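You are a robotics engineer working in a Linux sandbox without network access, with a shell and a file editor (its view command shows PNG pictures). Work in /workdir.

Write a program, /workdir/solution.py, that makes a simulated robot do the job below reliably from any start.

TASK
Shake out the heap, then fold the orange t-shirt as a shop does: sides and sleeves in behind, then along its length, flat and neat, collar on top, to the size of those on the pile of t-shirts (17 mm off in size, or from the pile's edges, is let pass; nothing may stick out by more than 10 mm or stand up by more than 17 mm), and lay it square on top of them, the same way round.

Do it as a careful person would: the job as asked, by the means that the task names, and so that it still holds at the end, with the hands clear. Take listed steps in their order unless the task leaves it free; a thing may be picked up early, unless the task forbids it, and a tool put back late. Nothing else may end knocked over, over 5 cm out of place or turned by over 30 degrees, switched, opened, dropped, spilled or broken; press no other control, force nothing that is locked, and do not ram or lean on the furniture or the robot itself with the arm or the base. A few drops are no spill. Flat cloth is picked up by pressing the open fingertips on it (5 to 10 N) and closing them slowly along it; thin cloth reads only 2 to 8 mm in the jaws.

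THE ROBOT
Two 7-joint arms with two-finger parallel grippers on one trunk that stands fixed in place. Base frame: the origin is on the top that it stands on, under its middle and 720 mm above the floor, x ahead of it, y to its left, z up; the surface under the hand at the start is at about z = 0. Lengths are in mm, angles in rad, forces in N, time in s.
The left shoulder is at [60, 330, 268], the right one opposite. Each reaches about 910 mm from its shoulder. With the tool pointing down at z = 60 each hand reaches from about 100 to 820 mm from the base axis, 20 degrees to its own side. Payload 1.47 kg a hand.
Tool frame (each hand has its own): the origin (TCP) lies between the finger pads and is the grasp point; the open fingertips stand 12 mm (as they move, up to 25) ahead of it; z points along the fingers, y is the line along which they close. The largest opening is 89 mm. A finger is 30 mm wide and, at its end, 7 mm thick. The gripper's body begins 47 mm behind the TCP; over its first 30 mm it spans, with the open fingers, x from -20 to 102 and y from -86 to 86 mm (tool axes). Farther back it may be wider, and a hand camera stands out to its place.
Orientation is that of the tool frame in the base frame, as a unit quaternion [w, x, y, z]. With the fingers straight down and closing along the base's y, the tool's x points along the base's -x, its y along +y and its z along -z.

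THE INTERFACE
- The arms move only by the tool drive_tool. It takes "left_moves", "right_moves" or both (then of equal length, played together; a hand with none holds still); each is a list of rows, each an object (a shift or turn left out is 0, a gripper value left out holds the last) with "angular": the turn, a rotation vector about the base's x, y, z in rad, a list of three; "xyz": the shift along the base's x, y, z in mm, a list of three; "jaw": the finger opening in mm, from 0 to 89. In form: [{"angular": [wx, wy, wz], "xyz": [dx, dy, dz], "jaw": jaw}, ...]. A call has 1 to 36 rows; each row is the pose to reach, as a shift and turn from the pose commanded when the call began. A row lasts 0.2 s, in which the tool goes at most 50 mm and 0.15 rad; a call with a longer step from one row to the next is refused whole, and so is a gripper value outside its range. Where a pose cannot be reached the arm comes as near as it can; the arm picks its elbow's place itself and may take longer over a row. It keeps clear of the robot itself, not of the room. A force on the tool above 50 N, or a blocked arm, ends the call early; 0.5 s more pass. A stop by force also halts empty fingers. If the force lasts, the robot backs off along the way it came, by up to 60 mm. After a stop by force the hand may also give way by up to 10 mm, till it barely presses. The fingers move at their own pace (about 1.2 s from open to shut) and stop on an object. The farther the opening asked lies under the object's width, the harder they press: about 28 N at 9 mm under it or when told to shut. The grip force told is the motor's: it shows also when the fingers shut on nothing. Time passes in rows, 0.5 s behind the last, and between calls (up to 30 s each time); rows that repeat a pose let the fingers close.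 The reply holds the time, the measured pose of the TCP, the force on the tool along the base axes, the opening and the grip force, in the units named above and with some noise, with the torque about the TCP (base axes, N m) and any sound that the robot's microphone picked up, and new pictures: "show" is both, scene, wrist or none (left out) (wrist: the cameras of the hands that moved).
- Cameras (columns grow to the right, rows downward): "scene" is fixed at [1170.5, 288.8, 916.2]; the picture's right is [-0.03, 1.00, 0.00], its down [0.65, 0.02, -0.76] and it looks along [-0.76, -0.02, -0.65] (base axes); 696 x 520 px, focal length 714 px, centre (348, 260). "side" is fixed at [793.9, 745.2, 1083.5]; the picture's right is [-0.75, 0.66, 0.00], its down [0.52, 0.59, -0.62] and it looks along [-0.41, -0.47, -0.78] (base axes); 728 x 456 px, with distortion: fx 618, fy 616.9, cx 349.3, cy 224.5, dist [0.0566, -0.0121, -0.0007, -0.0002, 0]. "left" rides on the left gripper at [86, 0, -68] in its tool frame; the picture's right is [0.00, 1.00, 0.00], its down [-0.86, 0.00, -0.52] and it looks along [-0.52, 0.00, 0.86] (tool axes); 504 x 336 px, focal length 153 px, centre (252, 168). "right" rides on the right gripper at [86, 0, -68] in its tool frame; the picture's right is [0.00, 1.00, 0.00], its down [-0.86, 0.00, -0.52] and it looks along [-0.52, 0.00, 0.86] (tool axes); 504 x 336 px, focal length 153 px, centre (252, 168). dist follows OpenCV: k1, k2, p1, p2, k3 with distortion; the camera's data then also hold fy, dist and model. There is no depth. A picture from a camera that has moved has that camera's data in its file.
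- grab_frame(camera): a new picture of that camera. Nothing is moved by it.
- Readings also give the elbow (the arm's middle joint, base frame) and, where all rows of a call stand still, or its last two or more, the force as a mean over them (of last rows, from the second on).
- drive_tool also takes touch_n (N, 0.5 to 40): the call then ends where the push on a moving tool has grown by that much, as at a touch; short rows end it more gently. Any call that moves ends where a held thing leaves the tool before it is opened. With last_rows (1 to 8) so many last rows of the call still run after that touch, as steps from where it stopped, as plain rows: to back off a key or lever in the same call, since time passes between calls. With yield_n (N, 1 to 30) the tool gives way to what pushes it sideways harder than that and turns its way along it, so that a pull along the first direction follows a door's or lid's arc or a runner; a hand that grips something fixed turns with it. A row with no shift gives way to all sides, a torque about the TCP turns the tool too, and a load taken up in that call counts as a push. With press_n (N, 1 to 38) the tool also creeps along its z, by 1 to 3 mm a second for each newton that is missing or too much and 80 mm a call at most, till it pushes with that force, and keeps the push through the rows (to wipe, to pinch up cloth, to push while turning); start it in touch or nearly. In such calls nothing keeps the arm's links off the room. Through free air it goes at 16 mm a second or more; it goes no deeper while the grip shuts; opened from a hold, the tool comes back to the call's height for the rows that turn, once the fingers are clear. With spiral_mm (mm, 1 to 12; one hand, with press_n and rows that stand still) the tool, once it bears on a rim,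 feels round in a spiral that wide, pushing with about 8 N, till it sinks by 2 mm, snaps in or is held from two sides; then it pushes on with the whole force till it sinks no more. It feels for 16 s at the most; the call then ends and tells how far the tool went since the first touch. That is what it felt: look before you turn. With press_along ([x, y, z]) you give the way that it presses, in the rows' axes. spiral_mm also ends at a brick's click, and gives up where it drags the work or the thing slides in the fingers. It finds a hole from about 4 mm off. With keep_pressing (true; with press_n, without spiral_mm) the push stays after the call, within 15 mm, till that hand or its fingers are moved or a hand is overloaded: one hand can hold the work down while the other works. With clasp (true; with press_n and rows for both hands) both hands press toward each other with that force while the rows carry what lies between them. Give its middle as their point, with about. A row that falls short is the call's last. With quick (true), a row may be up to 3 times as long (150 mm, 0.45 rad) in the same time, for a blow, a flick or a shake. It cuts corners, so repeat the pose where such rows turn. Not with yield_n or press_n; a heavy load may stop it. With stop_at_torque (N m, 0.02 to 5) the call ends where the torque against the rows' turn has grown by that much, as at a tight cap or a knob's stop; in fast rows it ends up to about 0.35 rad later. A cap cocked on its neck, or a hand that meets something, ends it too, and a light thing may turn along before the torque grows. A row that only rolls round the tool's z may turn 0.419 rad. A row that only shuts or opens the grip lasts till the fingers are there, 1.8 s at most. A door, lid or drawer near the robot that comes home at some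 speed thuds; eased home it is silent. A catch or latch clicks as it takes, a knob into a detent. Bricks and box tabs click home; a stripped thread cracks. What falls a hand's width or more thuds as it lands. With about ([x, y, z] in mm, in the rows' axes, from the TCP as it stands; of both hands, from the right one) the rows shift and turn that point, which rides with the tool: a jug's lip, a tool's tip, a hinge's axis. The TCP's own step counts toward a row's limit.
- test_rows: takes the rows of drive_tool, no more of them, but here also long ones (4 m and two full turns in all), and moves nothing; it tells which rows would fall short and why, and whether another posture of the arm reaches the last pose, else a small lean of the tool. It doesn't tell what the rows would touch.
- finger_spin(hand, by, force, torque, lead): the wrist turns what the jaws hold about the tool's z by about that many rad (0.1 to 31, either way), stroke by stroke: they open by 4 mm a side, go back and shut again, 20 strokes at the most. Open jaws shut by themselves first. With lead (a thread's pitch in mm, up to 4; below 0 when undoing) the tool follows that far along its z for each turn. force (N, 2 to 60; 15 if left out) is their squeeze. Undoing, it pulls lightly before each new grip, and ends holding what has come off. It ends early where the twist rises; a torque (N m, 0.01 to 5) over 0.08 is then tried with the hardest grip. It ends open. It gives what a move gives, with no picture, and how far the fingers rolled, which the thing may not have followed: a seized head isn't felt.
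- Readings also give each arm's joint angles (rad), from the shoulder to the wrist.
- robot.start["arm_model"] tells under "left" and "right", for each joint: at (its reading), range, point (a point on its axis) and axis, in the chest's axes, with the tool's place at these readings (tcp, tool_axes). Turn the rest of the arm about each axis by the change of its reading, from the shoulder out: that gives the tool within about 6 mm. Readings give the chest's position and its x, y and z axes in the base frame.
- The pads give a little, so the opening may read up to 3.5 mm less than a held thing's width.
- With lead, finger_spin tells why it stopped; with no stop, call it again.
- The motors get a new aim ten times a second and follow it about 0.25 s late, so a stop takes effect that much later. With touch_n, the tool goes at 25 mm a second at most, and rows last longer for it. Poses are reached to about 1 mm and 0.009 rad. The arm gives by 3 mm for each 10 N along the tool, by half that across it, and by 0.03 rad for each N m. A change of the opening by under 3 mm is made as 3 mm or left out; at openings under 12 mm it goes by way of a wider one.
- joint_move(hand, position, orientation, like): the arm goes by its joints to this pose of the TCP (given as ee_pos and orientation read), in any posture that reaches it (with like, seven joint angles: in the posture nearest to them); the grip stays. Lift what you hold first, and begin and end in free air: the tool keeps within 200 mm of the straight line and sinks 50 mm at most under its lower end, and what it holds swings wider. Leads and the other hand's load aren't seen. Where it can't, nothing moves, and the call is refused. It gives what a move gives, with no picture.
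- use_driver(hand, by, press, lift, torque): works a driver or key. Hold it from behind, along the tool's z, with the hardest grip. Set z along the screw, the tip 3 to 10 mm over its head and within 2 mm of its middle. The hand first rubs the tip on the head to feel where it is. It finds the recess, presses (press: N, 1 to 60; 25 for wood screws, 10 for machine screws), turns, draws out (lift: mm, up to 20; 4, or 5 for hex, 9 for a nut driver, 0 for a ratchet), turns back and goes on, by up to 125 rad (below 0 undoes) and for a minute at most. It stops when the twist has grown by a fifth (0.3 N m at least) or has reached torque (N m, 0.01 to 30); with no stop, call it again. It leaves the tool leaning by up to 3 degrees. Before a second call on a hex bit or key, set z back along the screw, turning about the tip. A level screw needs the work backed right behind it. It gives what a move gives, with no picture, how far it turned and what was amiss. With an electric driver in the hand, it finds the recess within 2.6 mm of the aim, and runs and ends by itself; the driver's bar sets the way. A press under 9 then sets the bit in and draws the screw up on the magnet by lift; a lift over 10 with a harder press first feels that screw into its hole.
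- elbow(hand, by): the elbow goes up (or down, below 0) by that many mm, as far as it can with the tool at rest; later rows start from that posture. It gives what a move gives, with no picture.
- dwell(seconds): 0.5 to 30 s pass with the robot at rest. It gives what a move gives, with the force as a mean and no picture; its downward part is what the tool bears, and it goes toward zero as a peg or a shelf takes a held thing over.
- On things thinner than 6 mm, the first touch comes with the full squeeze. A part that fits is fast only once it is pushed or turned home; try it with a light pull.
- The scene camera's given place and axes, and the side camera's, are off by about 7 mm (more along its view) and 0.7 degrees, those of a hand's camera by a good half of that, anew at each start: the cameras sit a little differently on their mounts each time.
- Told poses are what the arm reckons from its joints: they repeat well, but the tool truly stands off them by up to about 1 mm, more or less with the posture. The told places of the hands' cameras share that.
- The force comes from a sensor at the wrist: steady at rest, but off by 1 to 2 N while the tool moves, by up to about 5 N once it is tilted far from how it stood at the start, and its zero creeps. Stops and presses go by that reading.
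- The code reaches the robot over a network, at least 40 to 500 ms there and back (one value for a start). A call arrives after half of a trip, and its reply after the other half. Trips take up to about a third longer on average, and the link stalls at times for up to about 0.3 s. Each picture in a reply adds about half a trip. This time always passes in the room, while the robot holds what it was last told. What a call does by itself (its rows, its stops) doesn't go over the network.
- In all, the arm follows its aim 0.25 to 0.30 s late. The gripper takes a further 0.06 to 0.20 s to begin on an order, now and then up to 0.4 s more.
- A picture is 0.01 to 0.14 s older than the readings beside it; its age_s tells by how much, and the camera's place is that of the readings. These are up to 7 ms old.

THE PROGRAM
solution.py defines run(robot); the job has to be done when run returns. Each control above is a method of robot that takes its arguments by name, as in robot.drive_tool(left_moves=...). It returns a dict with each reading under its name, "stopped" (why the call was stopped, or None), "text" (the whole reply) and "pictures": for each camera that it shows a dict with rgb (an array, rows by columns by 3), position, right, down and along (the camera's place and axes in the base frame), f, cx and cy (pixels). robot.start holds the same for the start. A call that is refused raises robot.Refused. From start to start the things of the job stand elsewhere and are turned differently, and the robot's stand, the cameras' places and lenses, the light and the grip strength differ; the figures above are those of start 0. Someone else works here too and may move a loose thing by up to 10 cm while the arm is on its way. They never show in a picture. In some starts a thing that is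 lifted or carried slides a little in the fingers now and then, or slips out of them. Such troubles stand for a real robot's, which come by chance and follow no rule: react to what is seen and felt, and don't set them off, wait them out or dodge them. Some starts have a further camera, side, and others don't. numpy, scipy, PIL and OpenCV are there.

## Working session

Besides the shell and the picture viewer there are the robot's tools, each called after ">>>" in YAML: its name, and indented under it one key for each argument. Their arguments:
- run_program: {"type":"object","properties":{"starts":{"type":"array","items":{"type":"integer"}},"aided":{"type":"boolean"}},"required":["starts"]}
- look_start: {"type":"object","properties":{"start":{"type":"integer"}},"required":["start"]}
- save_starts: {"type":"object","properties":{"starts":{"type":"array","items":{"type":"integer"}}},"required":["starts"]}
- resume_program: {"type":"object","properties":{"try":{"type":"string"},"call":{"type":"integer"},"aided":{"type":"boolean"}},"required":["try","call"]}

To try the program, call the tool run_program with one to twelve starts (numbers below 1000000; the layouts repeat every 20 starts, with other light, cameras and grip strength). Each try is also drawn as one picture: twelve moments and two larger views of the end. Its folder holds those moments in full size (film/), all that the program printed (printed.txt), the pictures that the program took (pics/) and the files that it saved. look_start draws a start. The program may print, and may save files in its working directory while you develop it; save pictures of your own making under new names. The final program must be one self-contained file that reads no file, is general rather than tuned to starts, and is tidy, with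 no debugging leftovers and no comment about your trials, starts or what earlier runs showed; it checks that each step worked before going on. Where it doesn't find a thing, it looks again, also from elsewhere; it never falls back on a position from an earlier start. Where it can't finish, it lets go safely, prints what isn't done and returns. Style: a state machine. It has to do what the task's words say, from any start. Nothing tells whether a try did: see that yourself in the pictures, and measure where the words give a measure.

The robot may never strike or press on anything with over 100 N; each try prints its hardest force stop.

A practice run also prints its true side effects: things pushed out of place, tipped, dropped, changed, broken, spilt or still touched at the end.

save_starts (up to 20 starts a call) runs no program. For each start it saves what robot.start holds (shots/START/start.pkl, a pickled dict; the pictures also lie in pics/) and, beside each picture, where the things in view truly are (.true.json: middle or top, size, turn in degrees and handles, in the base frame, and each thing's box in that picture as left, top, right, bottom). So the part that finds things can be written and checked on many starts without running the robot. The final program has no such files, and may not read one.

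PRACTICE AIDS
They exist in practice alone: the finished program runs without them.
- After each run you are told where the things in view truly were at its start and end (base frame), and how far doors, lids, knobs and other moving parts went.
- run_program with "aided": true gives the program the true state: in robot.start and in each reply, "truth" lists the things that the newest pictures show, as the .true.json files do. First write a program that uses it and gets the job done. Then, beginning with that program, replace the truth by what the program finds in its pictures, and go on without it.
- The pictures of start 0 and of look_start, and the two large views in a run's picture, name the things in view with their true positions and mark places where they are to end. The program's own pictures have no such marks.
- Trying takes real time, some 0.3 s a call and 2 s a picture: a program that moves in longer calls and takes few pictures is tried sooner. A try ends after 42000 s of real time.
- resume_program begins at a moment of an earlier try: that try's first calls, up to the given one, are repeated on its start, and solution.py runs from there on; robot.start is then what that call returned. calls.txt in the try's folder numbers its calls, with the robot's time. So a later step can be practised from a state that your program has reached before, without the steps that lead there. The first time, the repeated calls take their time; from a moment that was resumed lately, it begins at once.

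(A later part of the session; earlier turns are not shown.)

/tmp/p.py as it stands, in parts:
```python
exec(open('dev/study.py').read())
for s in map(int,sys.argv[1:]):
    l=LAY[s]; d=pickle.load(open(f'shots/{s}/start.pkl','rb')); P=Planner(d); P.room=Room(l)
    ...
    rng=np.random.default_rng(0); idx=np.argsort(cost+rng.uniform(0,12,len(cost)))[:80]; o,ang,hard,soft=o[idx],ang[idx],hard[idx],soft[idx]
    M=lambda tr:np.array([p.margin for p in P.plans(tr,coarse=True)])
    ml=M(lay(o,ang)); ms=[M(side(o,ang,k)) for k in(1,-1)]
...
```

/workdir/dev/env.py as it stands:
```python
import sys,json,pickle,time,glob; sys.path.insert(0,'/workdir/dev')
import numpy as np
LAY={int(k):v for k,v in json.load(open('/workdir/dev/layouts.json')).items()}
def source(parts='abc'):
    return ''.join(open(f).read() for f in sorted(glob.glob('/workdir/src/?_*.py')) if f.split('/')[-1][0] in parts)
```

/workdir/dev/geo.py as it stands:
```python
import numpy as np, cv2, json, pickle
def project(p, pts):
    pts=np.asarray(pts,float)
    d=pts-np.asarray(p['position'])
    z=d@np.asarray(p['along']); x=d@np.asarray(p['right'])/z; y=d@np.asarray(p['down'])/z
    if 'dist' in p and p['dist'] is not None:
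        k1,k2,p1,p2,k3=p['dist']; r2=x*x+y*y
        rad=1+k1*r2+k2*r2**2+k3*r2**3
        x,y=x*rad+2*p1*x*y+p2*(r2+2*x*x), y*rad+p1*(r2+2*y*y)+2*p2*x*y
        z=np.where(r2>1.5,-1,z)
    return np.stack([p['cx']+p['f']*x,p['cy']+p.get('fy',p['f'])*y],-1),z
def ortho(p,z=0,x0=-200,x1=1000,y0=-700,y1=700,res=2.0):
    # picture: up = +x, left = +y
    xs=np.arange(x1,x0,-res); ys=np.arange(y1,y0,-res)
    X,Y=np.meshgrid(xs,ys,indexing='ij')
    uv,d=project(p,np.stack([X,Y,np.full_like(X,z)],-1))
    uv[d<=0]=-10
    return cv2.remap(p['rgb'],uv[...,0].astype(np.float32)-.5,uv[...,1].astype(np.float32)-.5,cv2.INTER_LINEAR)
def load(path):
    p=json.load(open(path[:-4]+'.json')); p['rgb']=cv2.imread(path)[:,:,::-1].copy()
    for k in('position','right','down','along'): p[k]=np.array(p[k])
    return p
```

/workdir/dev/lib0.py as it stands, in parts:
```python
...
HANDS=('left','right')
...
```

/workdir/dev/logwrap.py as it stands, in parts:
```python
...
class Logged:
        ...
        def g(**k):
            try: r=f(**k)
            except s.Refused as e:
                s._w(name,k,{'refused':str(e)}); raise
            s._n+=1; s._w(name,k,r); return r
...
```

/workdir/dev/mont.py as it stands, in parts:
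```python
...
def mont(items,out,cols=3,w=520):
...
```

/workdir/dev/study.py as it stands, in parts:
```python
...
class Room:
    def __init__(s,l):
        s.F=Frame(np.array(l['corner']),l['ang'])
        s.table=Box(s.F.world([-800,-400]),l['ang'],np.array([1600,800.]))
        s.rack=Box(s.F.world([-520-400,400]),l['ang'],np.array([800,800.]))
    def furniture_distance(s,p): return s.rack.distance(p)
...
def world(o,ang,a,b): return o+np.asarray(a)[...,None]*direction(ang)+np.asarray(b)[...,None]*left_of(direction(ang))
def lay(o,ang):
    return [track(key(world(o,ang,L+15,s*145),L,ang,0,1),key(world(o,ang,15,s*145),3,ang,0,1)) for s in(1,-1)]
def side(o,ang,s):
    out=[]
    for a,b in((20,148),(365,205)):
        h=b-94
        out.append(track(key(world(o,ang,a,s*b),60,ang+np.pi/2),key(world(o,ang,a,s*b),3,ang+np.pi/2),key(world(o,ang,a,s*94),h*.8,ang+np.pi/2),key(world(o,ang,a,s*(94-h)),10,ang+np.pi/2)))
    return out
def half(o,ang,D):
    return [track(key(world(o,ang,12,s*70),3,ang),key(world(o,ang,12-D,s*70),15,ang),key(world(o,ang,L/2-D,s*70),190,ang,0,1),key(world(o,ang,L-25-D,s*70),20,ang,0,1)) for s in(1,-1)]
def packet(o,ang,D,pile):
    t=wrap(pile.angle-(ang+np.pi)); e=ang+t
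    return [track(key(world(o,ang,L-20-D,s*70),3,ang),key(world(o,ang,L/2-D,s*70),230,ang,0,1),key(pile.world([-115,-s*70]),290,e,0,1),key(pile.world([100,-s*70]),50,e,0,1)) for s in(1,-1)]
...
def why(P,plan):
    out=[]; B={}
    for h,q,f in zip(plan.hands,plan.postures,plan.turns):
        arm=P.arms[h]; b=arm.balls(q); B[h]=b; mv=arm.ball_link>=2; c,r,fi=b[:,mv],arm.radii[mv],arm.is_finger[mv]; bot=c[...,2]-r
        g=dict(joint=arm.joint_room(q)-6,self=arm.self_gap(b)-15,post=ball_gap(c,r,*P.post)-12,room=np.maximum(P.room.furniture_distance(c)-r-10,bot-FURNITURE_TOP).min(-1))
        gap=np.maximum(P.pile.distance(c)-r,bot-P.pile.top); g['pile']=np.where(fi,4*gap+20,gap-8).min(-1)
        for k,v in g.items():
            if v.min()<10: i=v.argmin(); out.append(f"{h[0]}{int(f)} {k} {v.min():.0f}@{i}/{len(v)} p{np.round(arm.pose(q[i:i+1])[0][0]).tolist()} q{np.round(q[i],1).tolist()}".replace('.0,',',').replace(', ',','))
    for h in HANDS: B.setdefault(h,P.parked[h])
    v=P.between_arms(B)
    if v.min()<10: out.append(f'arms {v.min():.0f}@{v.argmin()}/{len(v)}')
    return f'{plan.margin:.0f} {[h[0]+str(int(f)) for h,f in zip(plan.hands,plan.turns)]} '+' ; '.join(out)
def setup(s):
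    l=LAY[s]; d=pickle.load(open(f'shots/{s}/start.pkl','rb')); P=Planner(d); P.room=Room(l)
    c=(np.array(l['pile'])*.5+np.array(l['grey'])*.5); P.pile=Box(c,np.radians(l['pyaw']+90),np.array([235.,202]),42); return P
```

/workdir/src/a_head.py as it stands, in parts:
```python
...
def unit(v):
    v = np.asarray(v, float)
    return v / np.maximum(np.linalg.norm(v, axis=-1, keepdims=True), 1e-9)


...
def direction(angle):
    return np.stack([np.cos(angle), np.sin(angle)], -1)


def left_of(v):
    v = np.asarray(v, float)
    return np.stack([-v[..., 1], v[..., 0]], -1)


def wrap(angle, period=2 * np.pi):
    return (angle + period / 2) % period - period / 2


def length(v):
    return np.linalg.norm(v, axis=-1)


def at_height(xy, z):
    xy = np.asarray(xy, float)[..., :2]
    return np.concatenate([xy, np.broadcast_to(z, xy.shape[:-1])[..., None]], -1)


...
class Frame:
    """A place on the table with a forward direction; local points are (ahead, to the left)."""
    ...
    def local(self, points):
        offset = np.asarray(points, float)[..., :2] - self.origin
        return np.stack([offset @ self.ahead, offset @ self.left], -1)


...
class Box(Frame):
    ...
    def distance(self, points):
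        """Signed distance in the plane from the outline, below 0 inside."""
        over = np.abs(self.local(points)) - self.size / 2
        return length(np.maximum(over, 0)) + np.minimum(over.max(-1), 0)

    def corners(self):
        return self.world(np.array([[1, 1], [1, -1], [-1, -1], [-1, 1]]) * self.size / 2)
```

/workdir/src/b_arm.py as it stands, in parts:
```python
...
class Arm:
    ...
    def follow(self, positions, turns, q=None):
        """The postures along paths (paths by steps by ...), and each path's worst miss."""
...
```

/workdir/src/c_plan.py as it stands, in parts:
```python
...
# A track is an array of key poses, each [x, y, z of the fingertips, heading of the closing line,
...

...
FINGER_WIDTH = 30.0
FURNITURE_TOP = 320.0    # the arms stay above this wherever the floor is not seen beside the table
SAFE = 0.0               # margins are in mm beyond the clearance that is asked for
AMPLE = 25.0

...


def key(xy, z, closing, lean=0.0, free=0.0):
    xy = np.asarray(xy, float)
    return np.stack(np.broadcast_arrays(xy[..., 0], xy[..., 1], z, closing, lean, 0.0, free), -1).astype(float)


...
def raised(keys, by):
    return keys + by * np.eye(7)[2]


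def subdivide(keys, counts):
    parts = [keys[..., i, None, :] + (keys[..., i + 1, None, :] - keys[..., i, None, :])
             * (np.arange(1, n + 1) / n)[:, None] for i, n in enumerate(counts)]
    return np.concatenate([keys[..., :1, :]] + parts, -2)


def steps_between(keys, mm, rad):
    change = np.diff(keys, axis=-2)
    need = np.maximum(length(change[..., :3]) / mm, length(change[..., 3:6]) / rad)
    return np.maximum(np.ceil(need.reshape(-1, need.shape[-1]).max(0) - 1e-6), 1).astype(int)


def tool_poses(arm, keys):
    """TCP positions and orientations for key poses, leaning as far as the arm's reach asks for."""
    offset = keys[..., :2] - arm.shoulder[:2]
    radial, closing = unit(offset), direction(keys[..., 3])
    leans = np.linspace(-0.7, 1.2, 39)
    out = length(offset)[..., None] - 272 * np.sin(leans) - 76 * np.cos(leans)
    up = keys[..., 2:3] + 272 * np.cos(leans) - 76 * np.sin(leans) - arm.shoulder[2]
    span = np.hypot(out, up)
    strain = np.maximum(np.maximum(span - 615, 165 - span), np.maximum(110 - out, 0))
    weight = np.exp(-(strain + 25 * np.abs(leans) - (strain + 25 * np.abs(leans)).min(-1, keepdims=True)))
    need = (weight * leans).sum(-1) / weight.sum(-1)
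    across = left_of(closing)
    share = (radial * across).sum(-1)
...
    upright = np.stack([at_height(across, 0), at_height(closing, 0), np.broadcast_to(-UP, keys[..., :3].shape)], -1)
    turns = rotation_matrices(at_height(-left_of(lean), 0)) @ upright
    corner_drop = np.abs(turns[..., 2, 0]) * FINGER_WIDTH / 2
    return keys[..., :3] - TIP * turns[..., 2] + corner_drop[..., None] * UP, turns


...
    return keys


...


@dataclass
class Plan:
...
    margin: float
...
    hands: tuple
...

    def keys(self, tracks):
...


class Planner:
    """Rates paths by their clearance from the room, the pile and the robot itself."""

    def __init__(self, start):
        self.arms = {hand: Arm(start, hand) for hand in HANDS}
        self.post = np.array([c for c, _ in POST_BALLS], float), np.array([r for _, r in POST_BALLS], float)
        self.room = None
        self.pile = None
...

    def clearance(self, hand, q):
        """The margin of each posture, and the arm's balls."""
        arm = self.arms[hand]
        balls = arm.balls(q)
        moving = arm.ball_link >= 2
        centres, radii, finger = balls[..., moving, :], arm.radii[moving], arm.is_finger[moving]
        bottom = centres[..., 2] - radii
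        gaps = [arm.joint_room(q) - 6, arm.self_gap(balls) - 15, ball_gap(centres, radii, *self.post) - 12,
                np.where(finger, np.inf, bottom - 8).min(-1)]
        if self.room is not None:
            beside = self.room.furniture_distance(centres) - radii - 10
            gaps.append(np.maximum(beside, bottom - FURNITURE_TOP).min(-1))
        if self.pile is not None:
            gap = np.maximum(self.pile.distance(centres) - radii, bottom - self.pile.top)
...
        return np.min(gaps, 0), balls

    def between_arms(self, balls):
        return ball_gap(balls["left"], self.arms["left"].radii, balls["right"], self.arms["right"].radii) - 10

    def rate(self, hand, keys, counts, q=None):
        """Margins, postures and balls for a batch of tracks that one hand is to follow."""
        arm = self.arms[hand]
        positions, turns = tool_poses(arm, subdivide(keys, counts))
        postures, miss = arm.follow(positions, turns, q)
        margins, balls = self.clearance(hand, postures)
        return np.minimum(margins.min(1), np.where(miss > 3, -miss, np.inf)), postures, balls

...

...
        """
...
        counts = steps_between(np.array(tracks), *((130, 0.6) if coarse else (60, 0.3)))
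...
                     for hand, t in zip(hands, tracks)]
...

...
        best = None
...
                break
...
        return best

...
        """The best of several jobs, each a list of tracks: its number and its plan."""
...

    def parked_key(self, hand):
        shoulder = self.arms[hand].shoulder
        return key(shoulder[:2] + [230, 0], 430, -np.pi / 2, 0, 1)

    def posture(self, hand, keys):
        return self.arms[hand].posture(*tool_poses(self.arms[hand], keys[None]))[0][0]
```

View /workdir/view/a.jpg

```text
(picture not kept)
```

```bash
cd /workdir; python3 - <<'E'
s=open('src/c_plan.py').read()
s=s.replace("""# lean of the fingers along that line, 1 where the hand is in the air and may lean any way].""","""# lean of the fingers along that line and across it, 1 where the hand is in the air and may lean any way].""")
s=s.replace("FURNITURE_TOP = 345.0","FURNITURE_TOP = 320.0")
s=s.replace("z, closing, lean, free), -1)","z, closing, lean, 0.0, free), -1)")
s=s.replace("np.array([0, 0, 1, 0, 0, 0])","np.eye(7)[2]")
s=s.replace("length(change[..., 3:5]) / rad","length(change[..., 3:6]) / rad")
a=s.index("    pitch = np.clip(("); b=s.index("    upright =")
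s=s[:a]+"""    pitch = np.clip(need * share / np.maximum(share ** 2, 0.3), -0.5, 0.5)
    free = keys[..., 6:7]
    lean = (keys[..., 4:5] * closing + keys[..., 5:6] * across
            + (1 - free) * pitch[..., None] * across + free * need[..., None] * radial)
"""+s[b:]
a=s.index("def flipped"); b=s.index("@dataclass\nclass Plan:")
s=s[:a]+'''def turned(keys, by):
    """The same fingertip path and lean with the hand turned about the upright."""
    keys = keys.copy()
    keys[..., 3] += by
    keys[..., 4:6] = keys[..., 4:6] * np.cos(by) - left_of(keys[..., 4:6]) * np.sin(by)
    return keys


def leaning_apart(tracks):
    """Hands that work close together point at each other a little, which keeps the wrists apart."""
    tracks = [t.copy() for t in tracks]
    for own, other in itertools.permutations(tracks, 2):
        toward = other[..., :2] - own[..., :2]
        lean = np.clip((200 - length(toward)) / 300, 0, 0.25)
        own[..., 5] = lean * (unit(toward) * left_of(direction(own[..., 3]))).sum(-1)
    return tracks


'''+s[b:]
a=s.index("@dataclass\nclass Plan:"); b=s.index("class Planner:")
s=s[:a]+'''@dataclass
class Plan:
    """For each track: which hand follows it, by how much that hand is turned, and its postures."""
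    margin: float
    score: float
    hands: tuple
    turns: tuple
    postures: tuple

    def keys(self, tracks):
        return {hand: turned(t, turn) for hand, turn, t in zip(self.hands, self.turns, leaning_apart(tracks))}


'''+s[b:]
a=s.index("    def rate("); b=s.index("    def parked_key")
s=s[:a]+'''    def rate(self, hand, keys, counts, q=None):
        """Margins, postures and balls for a batch of tracks that one hand is to follow."""
        arm = self.arms[hand]
        positions, turns = tool_poses(arm, subdivide(keys, counts))
        postures, miss = arm.follow(positions, turns, q)
        margins, balls = self.clearance(hand, postures)
        return np.minimum(margins.min(1), np.where(miss > 3, -miss, np.inf)), postures, balls

    def plans(self, tracks, skews=(0.0,), orders=None, coarse=False):
        """The best plan for each of a batch of jobs; tracks holds one or two arrays (jobs by keys by 7).

        The hands may swap tracks, face either way and close askew by any of skews.
        """
        tracks, jobs = leaning_apart(tracks), len(tracks[0])
        counts = steps_between(np.array(tracks), *((130, 0.6) if coarse else (60, 0.3)))
        turns = np.array([skew + half for skew in skews for half in (0, np.pi)])
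        options = [[] for _ in range(jobs)]
        for hands in orders or itertools.permutations(HANDS, len(tracks)):
            rated = [self.rate(hand, np.concatenate([turned(t, turn) for turn in turns]), counts)
                     for hand, t in zip(hands, tracks)]
            for choice in itertools.product(range(len(turns)), repeat=len(tracks)):
                for job in range(jobs):
                    parts = [[part[c * jobs + job] for part in r] for c, r in zip(choice, rated)]
                    cost = sum(12 * abs(wrap(turns[c], np.pi)) + 0.5 * abs(p[1][0, 6]) for c, p in zip(choice, parts))
                    options[job].append((min(p[0] for p in parts), cost, hands, turns[list(choice)], parts))
        return [self._best_option(found) for found in options]

    def _best_option(self, options):
        best = None
        for margin, cost, hands, turns, parts in sorted(options, key=lambda o: o[1] - worth(o[0])):
            if best is not None and worth(margin) - cost <= best.score:
                break
            balls = {**self.parked, **{hand: part[2] for hand, part in zip(hands, parts)}}
            margin = min(margin, self.between_arms(balls).min())
            if best is None or worth(margin) - cost > best.score:
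                best = Plan(margin, worth(margin) - cost, hands, tuple(turns), tuple(part[1] for part in parts))
        return best

    def best_plan(self, jobs, costs=0.0, **freedom):
        """The best of several jobs, each a list of tracks: its number and its plan."""
        plans = self.plans([np.array(role) for role in zip(*jobs)], **freedom)
        best = int(np.argmax([plan.score for plan in plans] - np.asarray(costs)))
        return best, plans[best]

'''+s[b:]
s=s.replace("""    def parked_balls(self, hand):
        return self.arms[hand].balls(self.posture(hand, self.parked_key(hand))).astype(np.float32)
""","")
s=s.replace("""        self.pile = None

""","""        self.pile = None
        self.parked = {hand: self.arms[hand].balls(self.posture(hand, self.parked_key(hand))) for hand in HANDS}

""",1)
s=s.replace("def key(xy",'''def worth(margin):
    """Clearance is worth having up to a point, and lacking it costs dearly."""
    return np.where(margin < SAFE, 3 * margin - 20, 0.6 * np.minimum(margin, AMPLE))


def key(xy''')
s=s.replace("self.arms[\"right\"].radii) - 14","self.arms[\"right\"].radii) - 10")
s=s.replace("""            gaps.append(np.where(finger, 3 * gap + 15, gap - 8).min(-1))""","""            gaps.append(np.where(finger, 4 * gap + 20, gap - 8).min(-1))""")
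s=s.replace("gap = np.maximum(self.pile.distance(centres) - radii, bottom - self.pile.top)","gap = np.maximum(self.pile.distance(centres) - radii, bottom - self.pile.top)")
open('src/c_plan.py','w').write(s)
s=open('dev/study.py').read()
s=s.replace('-360-400,400','-520-400,400').replace("for h,q,t,f in zip(plan.hands,plan.postures,plan.tracks,plan.flips)","for h,q,f in zip(plan.hands,plan.postures,plan.turns)").replace("P.parked_balls(h)","P.parked[h]").replace("zip(plan.hands,plan.flips)","zip(plan.hands,plan.turns)").replace("3*gap+15","4*gap+20")
open('dev/study.py','w').write(s)
p=open('/tmp/p.py').read(); p=p[p.index('for s in map'):]
p="exec(open('dev/study.py').read())\n"+p.replace("[:120]","[:80]").replace("p.margin for p in P.plans(tr,coarse=True)","p.margin for p in P.plans(tr,coarse=True)")
open('/tmp/p.py','w').write(p)
E
export OMP_NUM_THREADS=1; (python3 /tmp/p.py 0 1 2 3 4 5 6 7 8 9 > /tmp/o1 2>&1 & python3 /tmp/p.py 10 11 12 13 14 15 16 17 18 19 > /tmp/o2 2>&1; wait); cat /tmp/o1 /tmp/o2 | awk 'NR%2==1'
```

```text
0 o [230. 175.] ang 270 tot -25 hard 0 soft 13 | lay -5 side 14 -19 seq 14 2 hp [-12. -12. -45.] t 12
1 o [499.  52.] ang 162 tot -34 hard 6 soft 16 | lay -9 side -1 10 seq -1 19 hp [-54. -54. -13.] t 16
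2 o [335. 220.] ang 270 tot -33 hard 0 soft 0 | lay 8 side 14 8 seq 14 33 hp [-33. -44. -78.] t 11
3 o [215. 175.] ang 270 tot -42 hard 9 soft 16 | lay -2 side -1 -20 seq -1 2 hp [-20. -17. -48.] t 18
4 o [498.   6.] ang 144 tot -64 hard 0 soft 17 | lay -9 side -31 -11 seq -31 -11 hp [-52. -78. -46.] t 12
5 o [520.  44.] ang 168 tot -22 hard 1 soft 8 | lay -13 side -1 22 seq -1 32 hp [-61. -10.  -8.] t 19
6 o [506. -44.] ang 156 tot -48 hard 12 soft 15 | lay -21 side -1 4 seq -1 4 hp [-60. -60. -10.] t 17
7 o [290. 235.] ang 270 tot -7 hard 0 soft 0 | lay -5 side -1 2 seq -1 2 hp [ -7. -11. -34.] t 18
8 o [509.  52.] ang 174 tot -36 hard 0 soft 15 | lay -15 side 19 21 seq 19 21 hp [-66. -21. -21.] t 19
9 o [536.   1.] ang 156 tot -21 hard 2 soft 9 | lay -10 side -1 1 seq -1 1 hp [-61. -61. -10.] t 17
10 o [514.  22.] ang 162 tot -21 hard 0 soft 7 | lay -14 side -1 23 seq -1 41 hp [-59. -60. -12.] t 12
11 o [514.  22.] ang 162 tot -19 hard 0 soft 5 | lay -14 side 17 23 seq 17 41 hp [-44. -40.  -7.] t 15
12 o [536.   1.] ang 156 tot -28 hard 5 soft 13 | lay -10 side -1 -4 seq -1 -4 hp [-47. -45. -10.] t 11
13 o [464. -43.] ang 126 tot -4 hard 0 soft 0 | lay -4 side -1 22 seq -1 22 hp [-63.  -2.  -5.] t 19
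14 o [506. -44.] ang 156 tot -66 hard 21 soft 22 | lay -20 side 15 4 seq 15 4 hp [-57. -57. -24.] t 12
15 o [514.  22.] ang 162 tot -19 hard 0 soft 5 | lay -14 side -1 23 seq -1 41 hp [-60. -61. -13.] t 18
16 o [529.   7.] ang 162 tot -18 hard 0 soft 4 | lay -14 side -1 35 seq -1 41 hp [-57. -59. -13.] t 16
17 o [468. -39.] ang 144 tot -68 hard 3 soft 19 | lay -7 side -42 -17 seq -42 -17 hp [-46. -50. -46.] t 18
18 o [116. 283.] ang 306 tot -16 hard 1 soft 0 | lay -15 side 14 10 seq 13 10 hp [-13. -24. -81.] t 20
19 o [529.   7.] ang 162 tot -20 hard 0 soft 6 | lay -14 side -1 20 seq -1 41 hp [-57. -57. -14.] t 16
```

```bash
cd /workdir; cat > /tmp/q.py <<'E'
exec(open('dev/study.py').read())
for s,o,a,D in((10,(514,22),162,70),(10,(514,22),162,140),(2,(335,220),270,0),(17,(468,-39),144,140),(14,(506,-44),156,140),(4,(498,6),144,140),(0,(230,175),270,70)):
    P=setup(s); o=np.array([o],float); a=np.radians([a])
    for n,t in(('lay',lay(o,a)),('s+',side(o,a,1)),('s-',side(o,a,-1)),('half',half(o,a,D)),('pack',packet(o,a,D,P.pile))):
        print(s,n,why(P,P.plans(t,skews=(0,-.5,.5))[0]))
E
python3 /tmp/q.py
```

```text
10 lay 1 ['r2', 'l0'] r2 post 1@0/12 p[36,25,465.0] q[1.6,-0.3,0,1.7,-0,1.8,0.9]
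10 s+ -1 ['r0', 'l0'] r0 pile -1@1/8 p[449,-113,28.0] q[0.5,0.3,0,2.3,-0,0.5,0.8]
10 s- 23 ['l0', 'r0'] 
10 half 9 ['r3', 'l3'] arms 9@12/13
10 pack 2 ['r3', 'l0'] l0 joint 9@0/21 p[206,195,29.0] q[0.7,-0.4,-0,3.1,0,0.6,-0.7] ; arms 2@0/21
10 lay 1 ['r2', 'l0'] r2 post 1@0/12 p[36,25,465.0] q[1.6,-0.3,0,1.7,-0,1.8,0.9]
10 s+ -1 ['r0', 'l0'] r0 pile -1@1/8 p[449,-113,28.0] q[0.5,0.3,0,2.3,-0,0.5,0.8]
10 s- 23 ['l0', 'r0'] 
10 half 30 ['r2', 'l3'] 
10 pack -5 ['r0', 'l0'] arms -5@10/21
2 lay 36 ['l0', 'r0'] 
2 s+ 14 ['l3', 'r0'] 
2 s- 8 ['l3', 'r0'] l3 room 8@0/8 p[187,194,88.0] q[0.9,-0.6,0.1,3,-0.1,1,-0.5]
2 half 2 ['l0', 'r0'] r0 joint 2@11/12 p[260,-195,47.0] q[0.9,-0.5,-0.5,3.1,-0.8,0.4,1.2]
2 pack -45 ['r3', 'l3'] r3 joint -45@12/19 p[728,-97,312.0] q[0.3,1,0.1,0.4,-0,1.6,-2.8] ; arms -11@18/19
17 lay -2 ['r3', 'l3'] r3 post -2@0/12 p[15,111,465.0] q[1.7,-0,0,1.4,0,1.8,0.7] ; r3 pile -1@11/12 p[369,-147,28.0] q[1.4,0.1,-0.8,2.6,0.2,0.4,-0.6]
17 s+ -29 ['l0', 'r0'] l0 pile 8@1/8 p[365,-147,28.0] q[1,0.6,-0,1.8,0,0.7,0.4] ; r0 post -29@1/8 p[52,10,28.0] q[1.6,0,0,2.7,0,0.4,1.7]
17 s- -14 ['l0', 'r0'] r0 room -14@1/8 p[295,338,30.0] q[1.2,1,0.1,1.2,0.1,0.9,2.3]
17 half 12 ['r2', 'l3'] 
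17 pack -20 ['r0', 'l0'] r0 joint -20@0/21 p[197,65,30.0] q[1.4,0.2,-0.1,2.6,-0.2,0.2,3.1] ; arms -13@10/21
14 lay -8 ['r2', 'l0'] r2 post -8@0/12 p[31,9,465.0] q[1.7,-0.4,0,1.7,-0,1.8,1.0] ; r2 pile -1@11/12 p[432,-169,28.0] q[1.5,0.4,-1,2.5,0.6,0.6,-0.7]
14 s+ 16 ['l0', 'r0'] 
14 s- 14 ['l0', 'r2'] 
14 half 3 ['r3', 'l3'] r3 pile 3@0/14 p[465,-108,30.0] q[0.3,0.3,0.2,2.4,0.2,0.3,-1.4]
14 pack 4 ['r0', 'l0'] r0 pile 5@0/21 p[220,1,30.0] q[1.1,0,0,2.8,0,0.1,2.6] ; arms 4@10/21
4 lay -1 ['r3', 'l3'] r3 pile -1@11/12 p[400,-102,28.0] q[1.2,0.2,-0.5,2.5,0.3,0.5,-0.5]
4 s+ -13 ['r0', 'l0'] l0 post -13@1/8 p[82,55,28.0] q[1.5,-0.2,-0,2.9,0,0.4,1.4]
4 s- 9 ['l0', 'r0'] arms 9@4/8
4 half 6 ['r3', 'l3'] r3 pile 6@0/14 p[444,-48,30.0] q[0.5,0.3,0.1,2.4,0.1,0.3,-0.4]
4 pack -16 ['r0', 'l0'] r0 joint -0@0/21 p[227,110,30.0] q[1.3,0.3,-0.1,2.4,-0.1,0.3,3.0] ; arms -16@9/21
0 lay -1 ['l0', 'r0'] l0 pile -1@11/12 p[375,160,28.0] q[0.8,0.1,-0.3,2.7,0,0.4,0.5]
0 s+ 14 ['l3', 'r0'] 
0 s- -14 ['l3', 'r0'] l3 room -14@0/8 p[85,150,88.0] q[1.4,-0.6,-0,3,0.1,1,0.3] ; r0 post 2@1/8 p[25,-181,31.0] q[1.8,-0.3,-0,3,0.1,0.8,0.1]
0 half -13 ['l0', 'r3'] l0 pile 1@0/13 p[305,163,30.0] q[0.5,-0,0,2.7,0.2,0.6,0.4] ; r3 joint 10@12/13 p[158,-165,46.0] q[1.4,-0.5,-0.3,3.1,-0.5,0.8,-1.6] ; arms -13@2/13
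0 pack 1 ['l0', 'r3'] l0 pile 1@0/18 p[305,-175,30.0] q[1,0.6,0.1,1.7,0.2,0.9,1.0] ; r3 joint 1@0/18 p[165,-175,30.0] q[0.9,-0.5,-0.1,3.1,0.2,0.6,-2.5]
```

```bash
cd /workdir; cat > /tmp/q.py <<'E'
exec(open('dev/study.py').read())
from geo import *; from mont import *
it=[]
for s in(0,1,2,13,14,4):
    fs=sorted(glob.glob(f'runs/006_start{s}/pics/*_right.png')); p=load(fs[2]); l=LAY[s]
    F=Frame(np.array(l['pile'],float),np.radians(l['pyaw']+90)); a,b=np.meshgrid(np.arange(160,-160,-.7),np.arange(160,-160,-.7),indexing='ij')
    uv,d=project(p,at_height(F.world(np.stack([a,b],-1)),35)); im=cv2.remap(p['rgb'],uv[...,0].astype('f')-.5,uv[...,1].astype('f')-.5,cv2.INTER_CUBIC)[:,:,::-1].copy()
    for c,y,col in((l['pile'],l['pyaw'],(0,0,255)),(l['grey'],l['gyaw'],(255,0,0))):
        q=F.local(Box(np.array(c,float),np.radians(y+90),np.array([229,189.])).corners()); cv2.polylines(im,[((160-q[:,::-1])/.7).astype(np.int32)],True,col,1)
    it.append((im,str(s)))
mont(it,'view/a.jpg',3,457)
E
python3 /tmp/q.py
```

```text
(no output)
```

View /workdir/view/a.jpg

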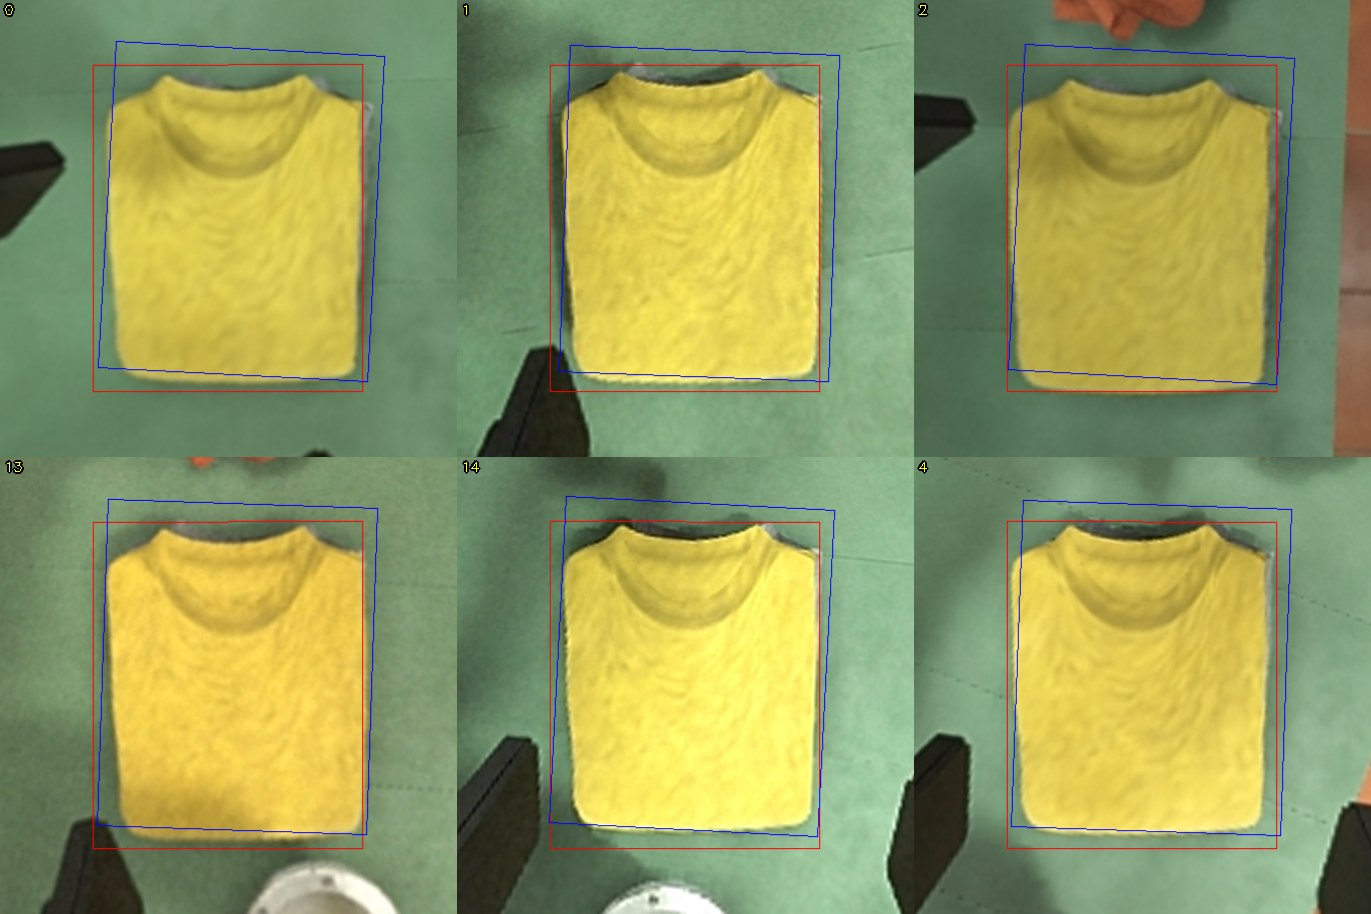

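```bash
cd /workdir; cat > /tmp/q.py <<'E'
exec(open('dev/study.py').read())
from geo import *; from mont import *
H=np.zeros((2,260,260)); T=[]
for f in glob.glob('runs/00[56]_*/pics/*.png'):
    if 'left' not in f and 'right' not in f: continue
    s=int(f.split('start')[1].split('/')[0])%20; p=load(f); im=cv2.GaussianBlur(p['rgb'].astype('f'),(0,0),.7)+4
    u,v=np.log(im[...,0]/im[...,1]),np.log(im[...,2]/im[...,1]); g=(u<-.12)&(v<0)&(im[...,1]>50)
    if g.sum()<3000: continue
    u0,v0=np.median(u[g]),np.median(v[g]); T.append((u0,v0,np.median(im[...,1][g])))
    yy,xx=np.mgrid[:336,:504]; d=p['along']+((xx-252)/p['f'])[...,None]*p['right']+((yy-168)/p['f'])[...,None]*p['down']
    P=p['position']-d*(p['position'][2]/np.minimum(d[...,2],-1e-3))[...,None]; dist=Room(LAY[s]).table.distance(P); br=im.max(-1)>45
    for k,m in enumerate((dist<-15,(dist>15)&(dist<250))):
        H[k]+=np.histogram2d((v-v0)[m&br],(u-u0)[m&br],260,[[-1.6,1],[-.6,2]])[0]
T=np.array(T); print(T.min(0),T.mean(0),T.max(0))
it=[]
for h in H:
    im=cv2.resize(cv2.applyColorMap((np.log1p(h)/np.log1p(h.max())*255).astype('u1'),cv2.COLORMAP_TURBO),None,fx=2.5,fy=2.5,interpolation=0)
    for x in np.arange(-.5,2,.5): cv2.line(im,(int((x+.6)*250),0),(int((x+.6)*250),650),(255,255,255)); cv2.putText(im,str(x),(int((x+.6)*250),640),0,.5,(255,255,255))
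    for y in np.arange(-1.5,1,.5): cv2.line(im,(0,int((y+1.6)*250)),(650,int((y+1.6)*250)),(255,255,255)); cv2.putText(im,str(y),(0,int((y+1.6)*250)),0,.5,(255,255,255))
    it.append((im,''))
mont(it,'view/a.jpg',2,650)
E
python3 /tmp/q.py
```

```text
[ -0.3283337   -0.31684417 121.630356  ] [ -0.263601    -0.22764583 154.21783   ] [-1.8173251e-01 -1.1728875e-01  2.1545586e+02]
```

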